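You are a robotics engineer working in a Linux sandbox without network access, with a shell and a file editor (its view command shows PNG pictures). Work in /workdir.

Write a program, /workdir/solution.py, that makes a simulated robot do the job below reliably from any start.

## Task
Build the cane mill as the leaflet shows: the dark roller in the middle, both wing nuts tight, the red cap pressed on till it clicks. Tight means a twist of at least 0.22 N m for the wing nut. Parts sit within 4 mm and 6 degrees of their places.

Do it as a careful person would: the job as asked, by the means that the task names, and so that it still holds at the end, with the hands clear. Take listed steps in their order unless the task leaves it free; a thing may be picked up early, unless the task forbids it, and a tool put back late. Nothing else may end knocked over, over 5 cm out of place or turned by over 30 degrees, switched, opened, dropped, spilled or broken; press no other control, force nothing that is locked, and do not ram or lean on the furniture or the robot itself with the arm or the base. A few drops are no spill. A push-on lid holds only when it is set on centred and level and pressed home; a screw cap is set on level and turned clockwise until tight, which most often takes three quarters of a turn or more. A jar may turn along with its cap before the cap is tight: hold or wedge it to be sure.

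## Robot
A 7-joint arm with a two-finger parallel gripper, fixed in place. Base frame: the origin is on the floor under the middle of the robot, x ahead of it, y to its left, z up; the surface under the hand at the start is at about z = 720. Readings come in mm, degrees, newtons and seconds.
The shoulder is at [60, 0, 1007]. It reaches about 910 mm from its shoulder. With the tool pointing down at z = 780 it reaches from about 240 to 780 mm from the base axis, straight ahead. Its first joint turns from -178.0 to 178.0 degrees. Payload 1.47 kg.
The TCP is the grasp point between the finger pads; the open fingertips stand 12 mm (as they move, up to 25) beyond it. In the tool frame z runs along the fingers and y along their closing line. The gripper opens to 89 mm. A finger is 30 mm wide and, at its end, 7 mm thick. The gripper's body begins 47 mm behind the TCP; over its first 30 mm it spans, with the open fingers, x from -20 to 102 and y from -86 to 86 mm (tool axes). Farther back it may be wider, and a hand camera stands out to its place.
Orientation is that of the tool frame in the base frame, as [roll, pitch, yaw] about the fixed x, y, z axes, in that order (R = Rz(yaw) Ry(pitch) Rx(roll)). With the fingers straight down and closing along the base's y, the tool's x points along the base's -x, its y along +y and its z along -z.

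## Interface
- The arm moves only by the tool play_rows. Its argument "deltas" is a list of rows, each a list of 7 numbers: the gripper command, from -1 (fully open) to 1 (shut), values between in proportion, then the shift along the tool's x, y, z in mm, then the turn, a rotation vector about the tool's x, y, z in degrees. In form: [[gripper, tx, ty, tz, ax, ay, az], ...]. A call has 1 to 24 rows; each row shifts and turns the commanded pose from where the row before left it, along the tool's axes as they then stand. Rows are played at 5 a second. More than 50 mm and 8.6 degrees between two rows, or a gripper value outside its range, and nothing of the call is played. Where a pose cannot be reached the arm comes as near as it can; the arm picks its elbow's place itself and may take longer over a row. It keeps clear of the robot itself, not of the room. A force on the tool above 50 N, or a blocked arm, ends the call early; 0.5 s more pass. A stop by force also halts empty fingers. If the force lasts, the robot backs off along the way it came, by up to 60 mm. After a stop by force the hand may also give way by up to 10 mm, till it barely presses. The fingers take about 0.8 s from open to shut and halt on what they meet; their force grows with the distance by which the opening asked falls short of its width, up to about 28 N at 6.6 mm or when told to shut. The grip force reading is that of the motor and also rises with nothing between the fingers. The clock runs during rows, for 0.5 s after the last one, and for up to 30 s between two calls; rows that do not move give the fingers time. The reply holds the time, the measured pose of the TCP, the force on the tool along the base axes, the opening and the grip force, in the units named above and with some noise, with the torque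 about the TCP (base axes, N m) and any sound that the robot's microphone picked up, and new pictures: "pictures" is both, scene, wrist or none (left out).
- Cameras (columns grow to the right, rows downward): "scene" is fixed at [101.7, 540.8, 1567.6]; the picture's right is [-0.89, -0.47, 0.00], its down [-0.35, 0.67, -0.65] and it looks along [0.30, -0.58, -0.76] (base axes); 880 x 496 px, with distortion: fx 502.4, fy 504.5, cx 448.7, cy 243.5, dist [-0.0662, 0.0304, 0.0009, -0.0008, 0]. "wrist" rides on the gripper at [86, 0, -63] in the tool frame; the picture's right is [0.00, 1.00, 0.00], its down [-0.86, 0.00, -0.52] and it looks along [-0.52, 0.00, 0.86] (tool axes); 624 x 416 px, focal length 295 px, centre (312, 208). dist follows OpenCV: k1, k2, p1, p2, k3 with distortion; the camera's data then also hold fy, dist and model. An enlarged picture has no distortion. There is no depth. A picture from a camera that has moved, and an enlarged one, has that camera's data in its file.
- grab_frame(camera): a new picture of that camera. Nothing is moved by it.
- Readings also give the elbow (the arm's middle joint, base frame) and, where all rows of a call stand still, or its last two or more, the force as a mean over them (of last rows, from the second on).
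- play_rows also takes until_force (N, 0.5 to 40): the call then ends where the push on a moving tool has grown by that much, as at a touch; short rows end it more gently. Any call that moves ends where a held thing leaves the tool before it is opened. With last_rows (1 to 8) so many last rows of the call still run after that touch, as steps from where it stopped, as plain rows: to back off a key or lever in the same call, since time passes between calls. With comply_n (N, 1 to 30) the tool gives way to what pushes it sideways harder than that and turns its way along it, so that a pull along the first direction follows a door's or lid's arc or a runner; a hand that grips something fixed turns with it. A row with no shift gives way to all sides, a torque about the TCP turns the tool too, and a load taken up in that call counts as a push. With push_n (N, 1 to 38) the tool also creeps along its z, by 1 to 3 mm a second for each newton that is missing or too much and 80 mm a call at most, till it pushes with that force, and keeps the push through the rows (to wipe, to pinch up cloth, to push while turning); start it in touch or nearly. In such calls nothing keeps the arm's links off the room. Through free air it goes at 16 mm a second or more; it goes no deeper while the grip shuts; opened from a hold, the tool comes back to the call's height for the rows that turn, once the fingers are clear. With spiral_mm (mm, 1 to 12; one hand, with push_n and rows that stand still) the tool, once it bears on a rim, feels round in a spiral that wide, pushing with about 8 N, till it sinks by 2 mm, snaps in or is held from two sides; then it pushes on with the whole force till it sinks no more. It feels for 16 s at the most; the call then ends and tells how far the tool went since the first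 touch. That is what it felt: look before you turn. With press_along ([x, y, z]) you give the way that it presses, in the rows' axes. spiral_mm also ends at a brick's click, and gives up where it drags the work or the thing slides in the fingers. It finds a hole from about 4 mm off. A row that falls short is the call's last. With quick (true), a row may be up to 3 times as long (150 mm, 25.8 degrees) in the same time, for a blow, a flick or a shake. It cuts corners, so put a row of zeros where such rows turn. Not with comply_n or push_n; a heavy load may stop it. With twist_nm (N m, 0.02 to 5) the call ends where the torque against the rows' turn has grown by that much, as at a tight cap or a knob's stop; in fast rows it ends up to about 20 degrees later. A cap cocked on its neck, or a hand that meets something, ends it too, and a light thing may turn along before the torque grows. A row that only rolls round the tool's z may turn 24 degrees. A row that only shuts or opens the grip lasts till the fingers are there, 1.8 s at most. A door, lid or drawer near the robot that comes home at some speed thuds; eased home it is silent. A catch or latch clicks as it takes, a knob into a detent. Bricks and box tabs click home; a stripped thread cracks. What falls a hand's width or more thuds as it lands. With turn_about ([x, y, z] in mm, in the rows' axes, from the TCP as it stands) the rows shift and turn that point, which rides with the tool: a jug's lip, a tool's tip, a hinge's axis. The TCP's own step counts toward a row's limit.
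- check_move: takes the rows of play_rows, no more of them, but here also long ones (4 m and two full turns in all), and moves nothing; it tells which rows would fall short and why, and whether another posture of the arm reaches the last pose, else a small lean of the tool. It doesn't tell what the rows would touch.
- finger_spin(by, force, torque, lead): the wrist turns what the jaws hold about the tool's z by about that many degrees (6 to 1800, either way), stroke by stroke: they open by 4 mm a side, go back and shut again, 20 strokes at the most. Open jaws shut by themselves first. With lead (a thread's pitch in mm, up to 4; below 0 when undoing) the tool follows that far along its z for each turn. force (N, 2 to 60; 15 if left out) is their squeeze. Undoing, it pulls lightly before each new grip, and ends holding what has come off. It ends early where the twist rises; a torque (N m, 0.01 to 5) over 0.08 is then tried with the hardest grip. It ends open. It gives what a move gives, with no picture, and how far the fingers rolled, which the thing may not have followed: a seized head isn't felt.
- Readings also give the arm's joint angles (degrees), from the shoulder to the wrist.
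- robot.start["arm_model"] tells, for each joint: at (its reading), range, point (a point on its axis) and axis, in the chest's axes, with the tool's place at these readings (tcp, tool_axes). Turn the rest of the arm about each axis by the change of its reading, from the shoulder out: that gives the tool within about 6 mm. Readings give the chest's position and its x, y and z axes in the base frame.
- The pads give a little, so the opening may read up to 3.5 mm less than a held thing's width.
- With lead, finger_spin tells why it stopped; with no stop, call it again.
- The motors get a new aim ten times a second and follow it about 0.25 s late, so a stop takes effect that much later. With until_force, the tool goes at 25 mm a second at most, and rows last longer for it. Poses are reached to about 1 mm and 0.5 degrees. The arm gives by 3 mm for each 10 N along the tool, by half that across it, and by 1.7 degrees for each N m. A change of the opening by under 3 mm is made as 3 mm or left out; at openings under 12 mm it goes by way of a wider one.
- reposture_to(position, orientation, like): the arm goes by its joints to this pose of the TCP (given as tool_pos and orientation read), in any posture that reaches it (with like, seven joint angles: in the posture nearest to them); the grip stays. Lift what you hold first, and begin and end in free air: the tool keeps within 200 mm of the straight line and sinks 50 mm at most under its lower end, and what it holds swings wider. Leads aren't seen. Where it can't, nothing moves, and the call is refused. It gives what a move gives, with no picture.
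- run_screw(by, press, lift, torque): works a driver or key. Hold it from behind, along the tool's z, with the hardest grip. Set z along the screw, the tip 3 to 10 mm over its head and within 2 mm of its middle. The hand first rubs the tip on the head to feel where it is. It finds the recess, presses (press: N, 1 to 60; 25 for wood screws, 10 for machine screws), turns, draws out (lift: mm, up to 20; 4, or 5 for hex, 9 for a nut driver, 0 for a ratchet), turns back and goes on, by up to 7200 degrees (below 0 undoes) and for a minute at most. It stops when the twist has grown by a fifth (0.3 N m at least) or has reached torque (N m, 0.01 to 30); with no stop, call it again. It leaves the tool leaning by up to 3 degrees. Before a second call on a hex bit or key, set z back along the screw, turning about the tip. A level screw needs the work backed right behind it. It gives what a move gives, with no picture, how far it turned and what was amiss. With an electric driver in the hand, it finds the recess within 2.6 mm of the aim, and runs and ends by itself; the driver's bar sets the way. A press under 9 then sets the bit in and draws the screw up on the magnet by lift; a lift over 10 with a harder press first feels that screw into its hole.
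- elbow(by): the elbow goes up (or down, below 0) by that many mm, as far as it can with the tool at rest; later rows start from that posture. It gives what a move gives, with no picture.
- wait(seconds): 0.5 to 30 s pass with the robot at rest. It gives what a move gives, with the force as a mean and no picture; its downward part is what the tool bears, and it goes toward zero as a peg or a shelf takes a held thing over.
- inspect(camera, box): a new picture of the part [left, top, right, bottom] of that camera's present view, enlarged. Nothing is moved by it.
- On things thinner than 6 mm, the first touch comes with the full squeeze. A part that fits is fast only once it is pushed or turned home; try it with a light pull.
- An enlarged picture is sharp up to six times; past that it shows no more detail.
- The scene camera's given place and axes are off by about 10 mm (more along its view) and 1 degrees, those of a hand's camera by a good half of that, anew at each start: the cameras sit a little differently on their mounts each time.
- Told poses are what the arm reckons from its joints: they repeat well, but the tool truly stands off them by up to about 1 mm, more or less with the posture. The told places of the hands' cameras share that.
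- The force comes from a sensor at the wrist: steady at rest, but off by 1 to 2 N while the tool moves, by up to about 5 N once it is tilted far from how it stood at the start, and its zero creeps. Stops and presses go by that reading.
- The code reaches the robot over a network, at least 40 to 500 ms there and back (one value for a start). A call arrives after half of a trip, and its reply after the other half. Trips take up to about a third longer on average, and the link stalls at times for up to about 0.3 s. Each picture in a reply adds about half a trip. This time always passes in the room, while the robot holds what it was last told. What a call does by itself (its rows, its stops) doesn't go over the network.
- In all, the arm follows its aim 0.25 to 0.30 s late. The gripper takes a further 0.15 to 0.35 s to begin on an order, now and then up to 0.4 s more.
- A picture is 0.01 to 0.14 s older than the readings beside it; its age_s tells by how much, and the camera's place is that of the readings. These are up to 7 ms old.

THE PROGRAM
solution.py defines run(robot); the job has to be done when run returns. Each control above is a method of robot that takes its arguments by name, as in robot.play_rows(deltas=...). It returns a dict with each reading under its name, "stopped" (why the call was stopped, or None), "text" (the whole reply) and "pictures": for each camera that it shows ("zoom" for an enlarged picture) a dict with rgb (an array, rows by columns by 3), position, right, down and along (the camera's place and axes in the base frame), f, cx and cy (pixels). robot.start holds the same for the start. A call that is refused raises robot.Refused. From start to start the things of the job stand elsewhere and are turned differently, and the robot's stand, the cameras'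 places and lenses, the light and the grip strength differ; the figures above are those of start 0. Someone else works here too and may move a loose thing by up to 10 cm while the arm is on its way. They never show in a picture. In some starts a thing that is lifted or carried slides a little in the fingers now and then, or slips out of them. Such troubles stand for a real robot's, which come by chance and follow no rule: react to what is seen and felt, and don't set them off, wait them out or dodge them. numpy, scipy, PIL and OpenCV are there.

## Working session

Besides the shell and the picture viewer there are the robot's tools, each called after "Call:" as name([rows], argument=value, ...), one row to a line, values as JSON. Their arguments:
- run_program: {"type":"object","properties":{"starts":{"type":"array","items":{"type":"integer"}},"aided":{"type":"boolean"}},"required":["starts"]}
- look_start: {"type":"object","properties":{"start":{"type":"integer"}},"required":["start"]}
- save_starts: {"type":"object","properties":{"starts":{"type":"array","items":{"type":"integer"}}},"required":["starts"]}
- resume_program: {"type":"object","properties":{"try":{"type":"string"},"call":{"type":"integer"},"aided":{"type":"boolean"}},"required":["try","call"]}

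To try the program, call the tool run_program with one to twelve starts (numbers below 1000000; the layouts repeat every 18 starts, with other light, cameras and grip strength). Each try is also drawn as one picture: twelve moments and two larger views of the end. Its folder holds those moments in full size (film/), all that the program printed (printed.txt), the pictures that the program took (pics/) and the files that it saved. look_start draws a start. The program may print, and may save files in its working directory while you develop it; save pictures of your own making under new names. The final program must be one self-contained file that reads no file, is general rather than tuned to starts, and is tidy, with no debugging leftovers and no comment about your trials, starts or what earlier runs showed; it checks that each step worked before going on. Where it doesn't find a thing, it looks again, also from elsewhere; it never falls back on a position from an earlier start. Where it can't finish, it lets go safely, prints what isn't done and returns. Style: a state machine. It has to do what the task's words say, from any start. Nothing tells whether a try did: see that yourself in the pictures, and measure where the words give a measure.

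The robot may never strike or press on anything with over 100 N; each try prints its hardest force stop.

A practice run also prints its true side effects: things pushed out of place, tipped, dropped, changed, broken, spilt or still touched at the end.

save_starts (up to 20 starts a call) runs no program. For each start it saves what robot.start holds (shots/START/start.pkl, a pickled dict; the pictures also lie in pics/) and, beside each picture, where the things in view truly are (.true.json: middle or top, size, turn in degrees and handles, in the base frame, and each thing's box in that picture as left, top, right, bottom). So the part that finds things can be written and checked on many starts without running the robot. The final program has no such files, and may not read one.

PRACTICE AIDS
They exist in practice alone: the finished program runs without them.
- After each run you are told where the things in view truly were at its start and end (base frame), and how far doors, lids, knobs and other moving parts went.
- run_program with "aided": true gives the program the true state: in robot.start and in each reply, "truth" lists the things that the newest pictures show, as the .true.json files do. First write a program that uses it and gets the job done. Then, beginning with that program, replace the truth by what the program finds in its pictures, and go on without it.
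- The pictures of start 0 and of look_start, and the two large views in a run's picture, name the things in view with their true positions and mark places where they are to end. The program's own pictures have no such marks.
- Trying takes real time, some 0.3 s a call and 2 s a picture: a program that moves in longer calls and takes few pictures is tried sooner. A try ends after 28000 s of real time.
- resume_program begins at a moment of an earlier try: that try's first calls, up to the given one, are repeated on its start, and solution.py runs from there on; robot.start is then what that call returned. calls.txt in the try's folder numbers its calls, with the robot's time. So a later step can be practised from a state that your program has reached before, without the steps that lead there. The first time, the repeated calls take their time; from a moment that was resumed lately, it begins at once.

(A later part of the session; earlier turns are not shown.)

```bash
ps aux | grep -v grep | grep python; cat /tmp/find.txt; cd /workdir/dev; wc -l src/*; ls
```

```text
== 0 t=36
== 1 t=41 | strainer 1/1 err 228 min 0.95 rej 0.00
== 2 t=46 | pale roller 2/2 err 0 min 0.74 rej 0.72
== 3 t=44 | strainer 1/1 err 5 min 0.78 rej 0.00
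== 4 t=43 | wing nut 1/2 err 0 min 0.80 rej 0.29
== 5 t=40
  255 src/10_geometry.py
   98 src/20_shapes.py
  123 src/25_kinds.py
  210 src/30_vision.py
  357 src/35_finding.py
  202 src/40_arm.py
  257 src/45_planning.py
  517 src/50_job.py
 2019 total
build.py
caltest.py
dbuild.py
ed.py
exp
f.sh
findtest.py
he0.pkl
lib.py
m.py
mini.py
mont.py
orth.py
plantest.py
searchtest.py
seats.sh
shapefit.py
showv.py
src
survey
tk.py
views0.pkl
views1.pkl
```

```bash
cd /workdir/dev; cat src/10_geometry* src/20_shapes* src/25_kinds*
```

```text
import enum
import functools
import itertools
from dataclasses import dataclass

import cv2
import numpy as np
from scipy import ndimage
from scipy.optimize import least_squares
from scipy.spatial import cKDTree
from scipy.spatial.transform import Rotation


class Trouble(Exception):
    """A step did not work out."""


# --------------------------------------------------------------------------------------
# Poses (4 x 4 matrices, mm and degrees) and solid shapes
# --------------------------------------------------------------------------------------

X, Y, UP = np.eye(3)


def wrap(angle, period=360.0):
    return (angle + period / 2) % period - period / 2


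def unit(v):
    v = np.asarray(v, float)
    return v / np.maximum(np.linalg.norm(v, axis=-1, keepdims=True), 1e-9)


def heading(v):
    return float(np.degrees(np.arctan2(v[1], v[0])))


def angle_between(a, b):
    return float(np.degrees(np.arccos(np.clip(unit(a) @ unit(b), -1, 1))))


def turn(rotvec):
    return Rotation.from_rotvec(np.asarray(rotvec, float), degrees=True).as_matrix()


def turn_of(R):
    return Rotation.from_matrix(R).as_rotvec(degrees=True)


def pose(p=(0, 0, 0), R=None, yaw=0.0):
    T = np.eye(4)
    T[:3, :3] = turn(UP * yaw) if R is None else R
    T[:3, 3] = p
    return T


def inverse(T):
    return pose(-T[:3, :3].T @ T[:3, 3], T[:3, :3].T)


def apply(T, points):
    return np.asarray(points, float) @ T[:3, :3].T + T[:3, 3]


def shifted(T, by):
    return pose(T[:3, 3] + by, T[:3, :3])


def turned(T, rotvec, about):
    """The pose T turned about a point, both given in T's parent frame."""
    R = turn(rotvec)
    return pose(about + R @ (T[:3, 3] - about), R @ T[:3, :3])


def sphere(count):
    """Directions spread evenly over the sphere."""
    z, a = np.linspace(-1, 1, 2 * count + 1)[1::2], np.arange(count) * np.pi * (3 - np.sqrt(5))
    return np.c_[np.sqrt(1 - z * z) * np.cos(a), np.sqrt(1 - z * z) * np.sin(a), z]


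def circle(r, x=0.0, y=0.0, sides=32):
    a = np.arange(sides) * 2 * np.pi / sides
    return np.c_[x + r * np.cos(a), y + r * np.sin(a)]


def rect(x0, x1, y0, y1):
    (x0, x1), (y0, y1) = sorted((x0, x1)), sorted((y0, y1))
    return np.array([[x0, y0], [x1, y0], [x1, y1], [x0, y1]], float)


def square(side):
    return rect(-side / 2, side / 2, -side / 2, side / 2)


def side_normals(outline):
    d = unit(np.roll(outline, -1, 0) - outline)
    return np.c_[d[:, 1], -d[:, 0], np.zeros(len(d))]


class Solid:
    """A convex, anticlockwise outline drawn out along z, with or without a through hole."""

    def __init__(self, outline, z0, z1, paint, hole=None, frame=np.eye(4)):
        self.outline, self.z0, self.z1 = np.asarray(outline, float), z0, z1
        self.paint, self.hole, self.frame = paint, hole, frame
        self.corners = apply(frame, [(*p, z) for z in (z0, z1) for p in self.outline])
        self.faces = self._planes(self.outline, [(0, 0, 1, z1), (0, 0, -1, -z0)])
        self.hole_faces = None if hole is None else self._planes(hole, [])

    def _planes(self, outline, ends):
        n = side_normals(outline)
        planes = np.array([*np.c_[n, np.sum(n[:, :2] * outline, 1)], *ends])
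        n = planes[:, :3] @ self.frame[:3, :3].T
        return n, planes[:, 3] + n @ self.frame[:3, 3]

    def edges(self, spacing):
        """Samples on the edges: rows of point, direction, both faces' normals, sharpness."""
        rows = []
        for outline, sign in ((self.outline, 1), (self.hole, -1)):
            if outline is None:
                continue
            normals, sharp = sign * side_normals(outline), len(outline) < 12
            for i, (a, b) in enumerate(zip(outline, np.roll(outline, -1, 0))):
                lines = [((*a, self.z1), (*b, self.z1), UP, True),
                         ((*a, self.z0), (*b, self.z0), -UP, True)]
                if sign > 0:
                    lines.append(((*a, self.z0), (*a, self.z1), normals[i - 1], sharp))
                for start, end, other, is_sharp in lines:
                    run = np.subtract(end, start)
                    count = max(1, int(round(np.linalg.norm(run) / spacing)))
                    for t in (np.arange(count) + 0.5) / count:
                        rows.append([*(start + t * run), *unit(run), *normals[i], *other, is_sharp])
        rows = np.array(rows, float)
        for k in range(0, 12, 3):
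            rows[:, k:k + 3] = rows[:, k:k + 3] @ self.frame[:3, :3].T
        rows[:, :3] += self.frame[:3, 3]
        return rows

    def blocks(self, points, eye):
        """Which of the points this solid hides from the eye."""
        rays = unit(eye - points)

        def span(normals, offsets):
            rate = rays @ normals.T
            rate[np.abs(rate) < 1e-9] = 1e-9
            t = (offsets - points @ normals.T) / rate
            return np.where(rate < 0, t, -1e9).max(1), np.where(rate > 0, t, 1e9).min(1)

        enter, leave = span(*self.faces)
        enter = np.maximum(enter, 0.0)
        leave = np.minimum(leave, np.linalg.norm(eye - points, axis=1))
        through = leave - enter
        if self.hole is not None:
            h0, h1 = span(*self.hole_faces)
            through -= np.maximum(0.0, np.minimum(leave, h1) - np.maximum(enter, h0))
        return through > 0.8

    def distance(self, points):
        """Distance of the points from the solid with its hole filled; below 0 inside."""
        d = points @ self.faces[0].T - self.faces[1]
        side, end = d[:, :-2].max(1), d[:, -2:].max(1)
        return np.where((side > 0) & (end > 0), np.hypot(side, end), np.maximum(side, end))


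def box(x0, x1, y0, y1, z0, z1, paint):
    return Solid(rect(x0, x1, y0, y1), z0, z1, paint)


def disc(r, z0, z1, paint, bore=None, x=0.0, y=0.0):
    return Solid(circle(r, x, y), z0, z1, paint, None if bore is None else circle(bore, x, y))


class Shape:
    """A rigid thing made of solids."""

    def __init__(self, solids, spacing=2.0):
        self.solids, self.spacing = solids, spacing
        self.corners = np.vstack([s.corners for s in solids])
        self.middle = (self.corners.min(0) + self.corners.max(0)) / 2
        self.radius = float(np.linalg.norm(self.corners - self.middle, axis=1).max())

    def edges(self):
        """The solids' edge samples, less those that lie in a joint between two solids."""
        rows = np.vstack([s.edges(self.spacing) for s in self.solids])
        p, n1, n2 = rows[:, :3], rows[:, 6:9], rows[:, 9:12]
        free = [self.distance(p + 0.3 * (a * n1 + b * n2), holes=True) > 0
                for a, b in ((1, 1), (1, -1), (-1, 1))]
        seam = free[0] & (free[1] != free[2]) | ~free[0] & ~free[1] & ~free[2]
        return rows[~seam | (rows[:, 12] == 0) & free[0]]

    def samples(self):
        """Points a few mm apart on the edges."""
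        points = self.edges[:, :3]
        return points[np.unique(np.round(points / 3.5), axis=0, return_index=True)[1]]

    def nearest(self, points, most):
        """The least distance of the points from the shape, counted up to most."""
        half = np.ptp(self.corners, axis=0) / 2
        points = points[np.all(np.abs(points - self.middle) < half + most, axis=1)]
        return min(most, self.distance(points).min()) if len(points) else most

    def distance(self, points, holes=False):
        nearest = np.full(len(points), 1e9)
        for s in self.solids:
            d = s.distance(points)
            if holes and s.hole is not None:
                d = np.maximum(d, -(points @ s.hole_faces[0].T - s.hole_faces[1]).max(1))
            nearest = np.minimum(nearest, d)
        return nearest

    def hides(self, points, eye):
        rays = unit(eye - points)
        near = np.linalg.norm(np.cross(self.middle - points, rays), axis=1) < self.radius
        hidden = np.zeros(len(points), bool)
        for s in self.solids:
            todo = np.flatnonzero(near & ~hidden)
            if not len(todo):
                break
            hidden[todo] = s.blocks(points[todo], eye)
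        return hidden

    def seen_edges(self, eye):
        """Indices of the edge samples that show from the eye (in the shape's own frame)."""
        e = self.edges
        rays = eye - e[:, :3]
        a, b = np.sum(rays * e[:, 6:9], 1) > 0, np.sum(rays * e[:, 9:12], 1) > 0
        index = np.flatnonzero(np.where(e[:, 12] > 0, a | b, a != b))
        lifted = e[index, :3] + 0.1 * (e[index, 6:9] + e[index, 9:12])
        return index[~self.hides(lifted, eye)]

    def sketches(self):
        """Directions to look from, and for each a few of the edge samples that show from there."""
        directions = sphere(300)
        seen = [self.seen_edges(self.middle + 400 * d) for d in directions]
        return cKDTree(directions), self.edges[[s[np.linspace(0, len(s) - 1, 70).astype(int)] for s in seen], :6]


def gap(a, b, most):
    """The distance between two bodies, each a (shape, pose), counted up to most."""
    (first, second), T = (a[0], b[0]), inverse(b[1]) @ a[1]
    if np.linalg.norm(apply(T, first.middle) - second.middle) > first.radius + second.radius + most:
        return most
    return min(second.nearest(apply(T, first.samples), most),
               first.nearest(apply(inverse(T), second.samples), most))


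def heights(body):
    """The lowest and the highest level of a body."""
    z = apply(body[1], body[0].corners)[:, 2]
    return z.min(), z.max()


# --------------------------------------------------------------------------------------
# The kit, the hand and what else stands on the table
# --------------------------------------------------------------------------------------

TABLE = 720.0
SOCKET_PITCH, STUD_Y, SLOT_X, RACK_PITCH = 51.0, 106.0, -49.5, 78.0
FLOOR, BOSS = 25.7, 44.2        # the levels of the base's tray and of the bosses in it
SIDES = (1, -1)


def base_shape():
    """x points away from the spout, y along the row of sockets."""
    solids = [box(-62, 62, -150, 150, 0, 12.5, "plate"), box(-52, 52, -130, 130, 12.5, FLOOR, "red"),
              box(47, 52, -130, 130, FLOOR, 40.7, "red"), box(-87, -52, -22, 22, 22.7, FLOOR, "red")]
    solids += [disc(18, FLOOR, BOSS, "red", bore=11, y=k * SOCKET_PITCH) for k in (-1, 0, 1)]
    for s in SIDES:
        solids += [box(-52, 47, s * 125, s * 130, FLOOR, 40.7, "red"),
                   box(-52, -47, s * 28, s * 125, FLOOR, 40.7, "red"),
                   box(-87, -57.9, s * 18, s * 22, FLOOR, 34.7, "red"),
                   box(SLOT_X - 8.4, SLOT_X + 8.4, s * 22.8, s * 28, FLOOR, 46.7, "red"),
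                   box(SLOT_X - 8.4, SLOT_X - 2.6, s * 18, s * 22.8, FLOOR, 46.7, "red"),
                   box(SLOT_X + 2.6, SLOT_X + 8.4, s * 18, s * 22.8, FLOOR, 46.7, "red"),
                   disc(14, FLOOR, BOSS, "red", y=s * STUD_Y), disc(4, BOSS, 142.7, "steel", y=s * STUD_Y)]
    return Shape(solids)


def roller_shape(paint, square_top, pin_top=None):
    solids = [disc(24, 22, 82, paint), disc(7, 0, 22, "steel"), disc(7, 82, 107, "steel"),
              Solid(square(9.6), 107, square_top, "steel")]
    return Shape(solids + ([disc(3.4, square_top, pin_top, "steel")] if pin_top else []), 1.5)


def beam_shape():
    return Shape([disc(21, 0, 12, "red", bore=11, x=k * SOCKET_PITCH) for k in (-1, 0, 1)]
                 + [disc(15, 0, 12, "red", bore=4.5, x=s * STUD_Y) for s in SIDES]
                 + [box(s * a, s * b, -13.7, 13.7, 0, 12, "red")
                    for s in SIDES for a, b in ((15, 36), (66, 100))])


def gear_shape():
    tooth = [(18.9, -3.5), (25, -2.7), (28.7, -1.2), (28.7, 1.2), (25, 2.7), (18.9, 3.5)]
    return Shape([Solid(circle(19.9), 0, 11.6, "yellow", square(10.2)),
                  Solid(circle(13.4), 11.6, 22, "yellow", square(10.2))]
                 + [Solid(tooth, 0, 11.6, "yellow", frame=pose(yaw=30 * k)) for k in range(12)], 1.5)


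def nut_shape():
    wing = [(7, 2.6), (16.6, 7.8), (21.6, 17), (21, 22), (18.7, 24.3), (12.4, 24.2), (7, 12.4)]
    return Shape([disc(9.3, 0, 12.8, "steel", bore=4.2)]
                 + [Solid(wing, -2.5, 2.5, "steel", frame=pose(yaw=a) @ pose(R=turn(X * 90)))
                    for a in (0, 180)], 1.0)


BASE, BEAM, GEAR, NUT = base_shape(), beam_shape(), gear_shape(), nut_shape()
KING, PALE = roller_shape("dark", 145, 156), roller_shape("wood", 132)
BUSH = Shape([disc(15.9, 14.4, 23, "brass", bore=7.9), disc(10.2, 0, 14.4, "brass", bore=7.3)], 1.2)
PILLAR = Shape([disc(12.4, 0, 75, "black", bore=5.0)], 1.5)
CAP = Shape([disc(10.3, 0, 10, "red", bore=3.4), disc(10.3, 10, 12.5, "red")], 1.0)
STRAINER = Shape([box(-22.5, 22.5, -1.95, 1.95, 0, 38, "steel")], 1.0)
CRANK = Shape([Solid(square(24), 0, 16, "black", square(10.2)), box(12, 82, -8.6, 8.6, 7, 15, "black"),
               disc(11, 0, 16, "black", x=88), disc(10.8, 16, 60, "wood", x=88)], 1.5)
HOLDER = Shape([Solid(rect(-32, 32, -18, 18), 0, 16.3, "wood", rect(-24, 24, -3, 3))])
RACK = Shape([Solid(rect(-35, 35, y - 39 + 2 * (y < 0), y + 39 - 2 * (y > 0)), 0, 28, "wood",
                    circle(7.2, 0, y)) for y in (-RACK_PITCH, 0, RACK_PITCH)], 3.0)
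LEAFLET = Shape([Solid(rect(0, 302, -208, 208), -3, 0, "paper", frame=pose((0, 0, 8), turn(Y * -60)))], 6.0)
ROBOT_COLUMN = Shape([disc(70, 500, 1090, "paper", x=60)], 10.0)

NOMINAL_HAND_EYE = pose((86.0, 0.0, -63.7), turn((0, -31.14, 0)) @ turn((0, 0, 90)))


def fingertip(opening):
    """How far the fingertips stand beyond the TCP."""
    return float(np.sqrt(55.0 ** 2 - (opening / 2 - 9.0) ** 2) - 29.9)


@functools.lru_cache(maxsize=64)
def finger_shape(opening, grown=0.0):
    """Both fingers, in the tool's frame."""
    tip, inner = fingertip(opening), opening / 2
    return Shape([solid for s in SIDES for solid in (
        box(-15 - grown, 15 + grown, s * (inner - grown), s * (inner + 7 + grown),
            tip - 40, tip + grown, "black"),
        box(-9 - grown, 9 + grown, s * (inner + 4), s * (inner + 14 + grown),
            tip - 45, tip - 6, "black"),
        box(-15 - grown, 15 + grown, s * (inner + 2), s * (inner + 36), tip - 70, tip - 38, "black"))])


@functools.lru_cache(maxsize=64)
def hand_shape(opening):
    """The hand behind the fingers: knuckles, palm, body and camera."""
    inner = opening / 2
    knuckles = [box(-8, 8, s * (inner + 2), s * max(inner + 42, 56), -100, fingertip(opening) - 60, "black")
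                for s in SIDES]
    return Shape(knuckles + [box(*limits, "black") for limits in (
        (-20, 20, -50, 50, -80, -47), (-38, 38, -50, 50, -160, -80), (-52, -27, -17, 17, -120, -80),
        (72, 106, -16, 16, -85, -50), (30, 85, -8, 8, -115, -70))], 4.0)


@dataclass(frozen=True)
class Grip:
    """Where the pads can take a part: round a point, closing along the part's x or y."""
    at: tuple
    width: float
    bites: tuple            # how far the fingertips may reach past that point, best first
    across: tuple = (0, 1, 0)
    round: bool = False     # whether they may close along any other level line, too


@dataclass(frozen=True, eq=False)
class Kind:
    name: str
    shape: Shape
    count: int = 1
    period: int = 0         # the turn about its z after which it is the same; 0 if it is round
    rests: tuple = (np.eye(3),)     # how it may lie on the table; the usual way first
    grips: tuple = ()       # the first is the one to build it in with
    rights: float = 0.0     # a tilt from which it falls upright when it is let go
    reversible: bool = False        # whether it is the same upside down

    @property
    def paint(self):
        return self.shape.solids[0].paint


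@dataclass(eq=False)
class Thing:
    kind: Kind
    pose: np.ndarray
    built_in: bool = False

    @property
    def body(self):
        return self.kind.shape, self.pose

    @property
    def middle(self):
        return apply(self.pose, self.kind.shape.middle)

    @property
    def tilt(self):
        return angle_between(self.pose[:3, 2], UP)


def tilts(*angles, roll=0.0):
    return tuple(turn(X * angle) @ turn(UP * roll) for angle in angles)


def roller_kind(name, shape, count):
    return Kind(name, shape, count, 90, tilts(0, 90, 75, 60, 45),
                (Grip((0, 0, 122), 9.6, (13,)), Grip((0, 0, 60), 48, (12, 7), round=True)))


NUT_ROLL = 19.0         # how far a lying nut can roll before a wing meets the table

MILL = Kind("base", BASE, period=360)
STAND, SHEET = Kind("rack", RACK, period=180), Kind("leaflet", LEAFLET, period=360)
BLOCK = Kind("strainer holder", HOLDER, period=180)
STRAINERS = Kind("strainer", STRAINER, 1, 180, tilts(0, 90),
                 (Grip((0, 0, 30), 3.9, (14, 8)), Grip((0, 0, 30), 45, (9, 5, 0.7), (1, 0, 0))))
BUSHES = Kind("bush", BUSH, 6, 0, tilts(0, 180, 90, 68),
              (Grip((0, 0, 18.7), 31.8, (12.5, 8, 3), round=True), Grip((0, 0, 4), 20.4, (7, 4), round=True)))
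KINGS, PALES = roller_kind("dark roller", KING, 1), roller_kind("pale roller", PALE, 2)
PILLARS = Kind("pillar", PILLAR, 2, 0, tilts(0, 90), (Grip((0, 0, 60), 24.8, (16, 11, 6), round=True),),
               reversible=True)
BEAMS = Kind("head beam", BEAM, 1, 180, tilts(0, 90),
             (Grip((0, 0, 6), 42, (4,)), *(Grip((s * 51, 0, 6), 42, (4,), round=True) for s in SIDES),
              Grip((0, 0, 6), 12, (4, -6), (0, 0, 1))), rights=60, reversible=True)
NUTS = Kind("wing nut", NUT, 2, 180, tilts(90, 0, 118.5) + tilts(90, roll=NUT_ROLL) + tilts(90, roll=-NUT_ROLL),
            (Grip((0, 0, 19), 5, (4.5,)), Grip((0, 0, 19), 43, (8, 5, 3.3), (1, 0, 0)),
             *(Grip((0, 0, 19), 42.6, (8,), tuple(turn(UP * s * NUT_ROLL) @ X)) for s in SIDES),
             Grip((0, 0, 12.1), 24.3, (7, 4), (0, 0, 1))), rights=30)
GEARS = Kind("gear", GEAR, 3, 90, tilts(0, 180, 90),
             (Grip((0, 0, 18), 26.8, (5, 2), round=True), Grip((0, 0, 6), 57.4, (9, 4), round=True)), rights=66)
CRANKS = Kind("crank", CRANK, 1, 360, tilts(0, 90, -90),
              (Grip((0, 0, 8), 24, (5.5,)), Grip((88, 0, 40), 21.6, (9, 5), round=True),
               Grip((0, 0, 8), 16, (9, 5), (0, 0, 1))))
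CAPS = Kind("red cap", CAP, 1, 0, tilts(0, 90, 180),
            tuple(Grip((0, 0, z), 20.6, (5.5, 2), round=True) for z in (8.5, 3.5)), rights=45)
PARTS = (GEARS, BEAMS, CRANKS, PILLARS, KINGS, PALES, BUSHES, CAPS, STRAINERS, NUTS)


def resting(shape, R, x=0.0, y=0.0, level=TABLE):
    """The pose of a shape that rests on a level, turned by R, with its middle over x, y."""
    middle = R @ shape.middle
    return pose((x - middle[0], y - middle[1], level - (shape.corners @ R[2]).min()), R)


@dataclass(frozen=True, eq=False)
class Step:
    """A step of the leaflet."""
    name: str
    kind: Kind
    place: np.ndarray       # in the base's frame
    entries: tuple          # the heights over its place at which the part meets a rim or a tip
    caught: float = 0.0     # if it goes over a roller's shaft: the height at which it guides that shaft
    release: float = 0.0    # the height at which the fingers have to let go of it


def leaflet_steps():
    rows = (("middle", 0), ("left", 1), ("right", -1))

    def at(row, z):
        """Neighbouring gears mesh when their squares differ by half a tooth."""
        return pose((0, row * SOCKET_PITCH, z), yaw=15 * abs(row))

    return [
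        Step("strainer", STRAINERS, pose((SLOT_X, 0, FLOOR), yaw=90), (21,)),
        *(Step(f"{n} lower bush", BUSHES, at(k, 30.4), (14.4,), release=10) for n, k in rows),
        *(Step(f"{n} roller", PALES if k else KINGS, at(k, 32.3), (22,)) for n, k in rows),
        *(Step(f"{n} pillar", PILLARS, pose((0, k * STUD_Y, BOSS)), (98,)) for n, k in rows[1:]),
        Step("head beam", BEAMS, pose((0, 0, 119.2), yaw=90), (68, 23)),
        *(Step(f"{n} upper bush", BUSHES, at(k, 117.5), (46.4, 21.4, 14.4) if k else (70.4, 59.4, 21.4, 14.4), 30, 10)
          for n, k in rows),
        *(Step(f"{n} wing nut", NUTS, pose((0, k * STUD_Y, 131.2)), (11.5,)) for n, k in rows[1:]),
        *(Step(f"{n} gear", GEARS, at(k, 140.5), (23.5, 11.6) if k else (47.5, 36.5), 15)
          for n, k in rows),
        Step("crank", CRANKS, pose((0, 0, 162.5), yaw=180), (25.5, 14.5), 5),
        Step("red cap", CAPS, pose((0, 0, 178.5)), (9.5,)),
    ]
```

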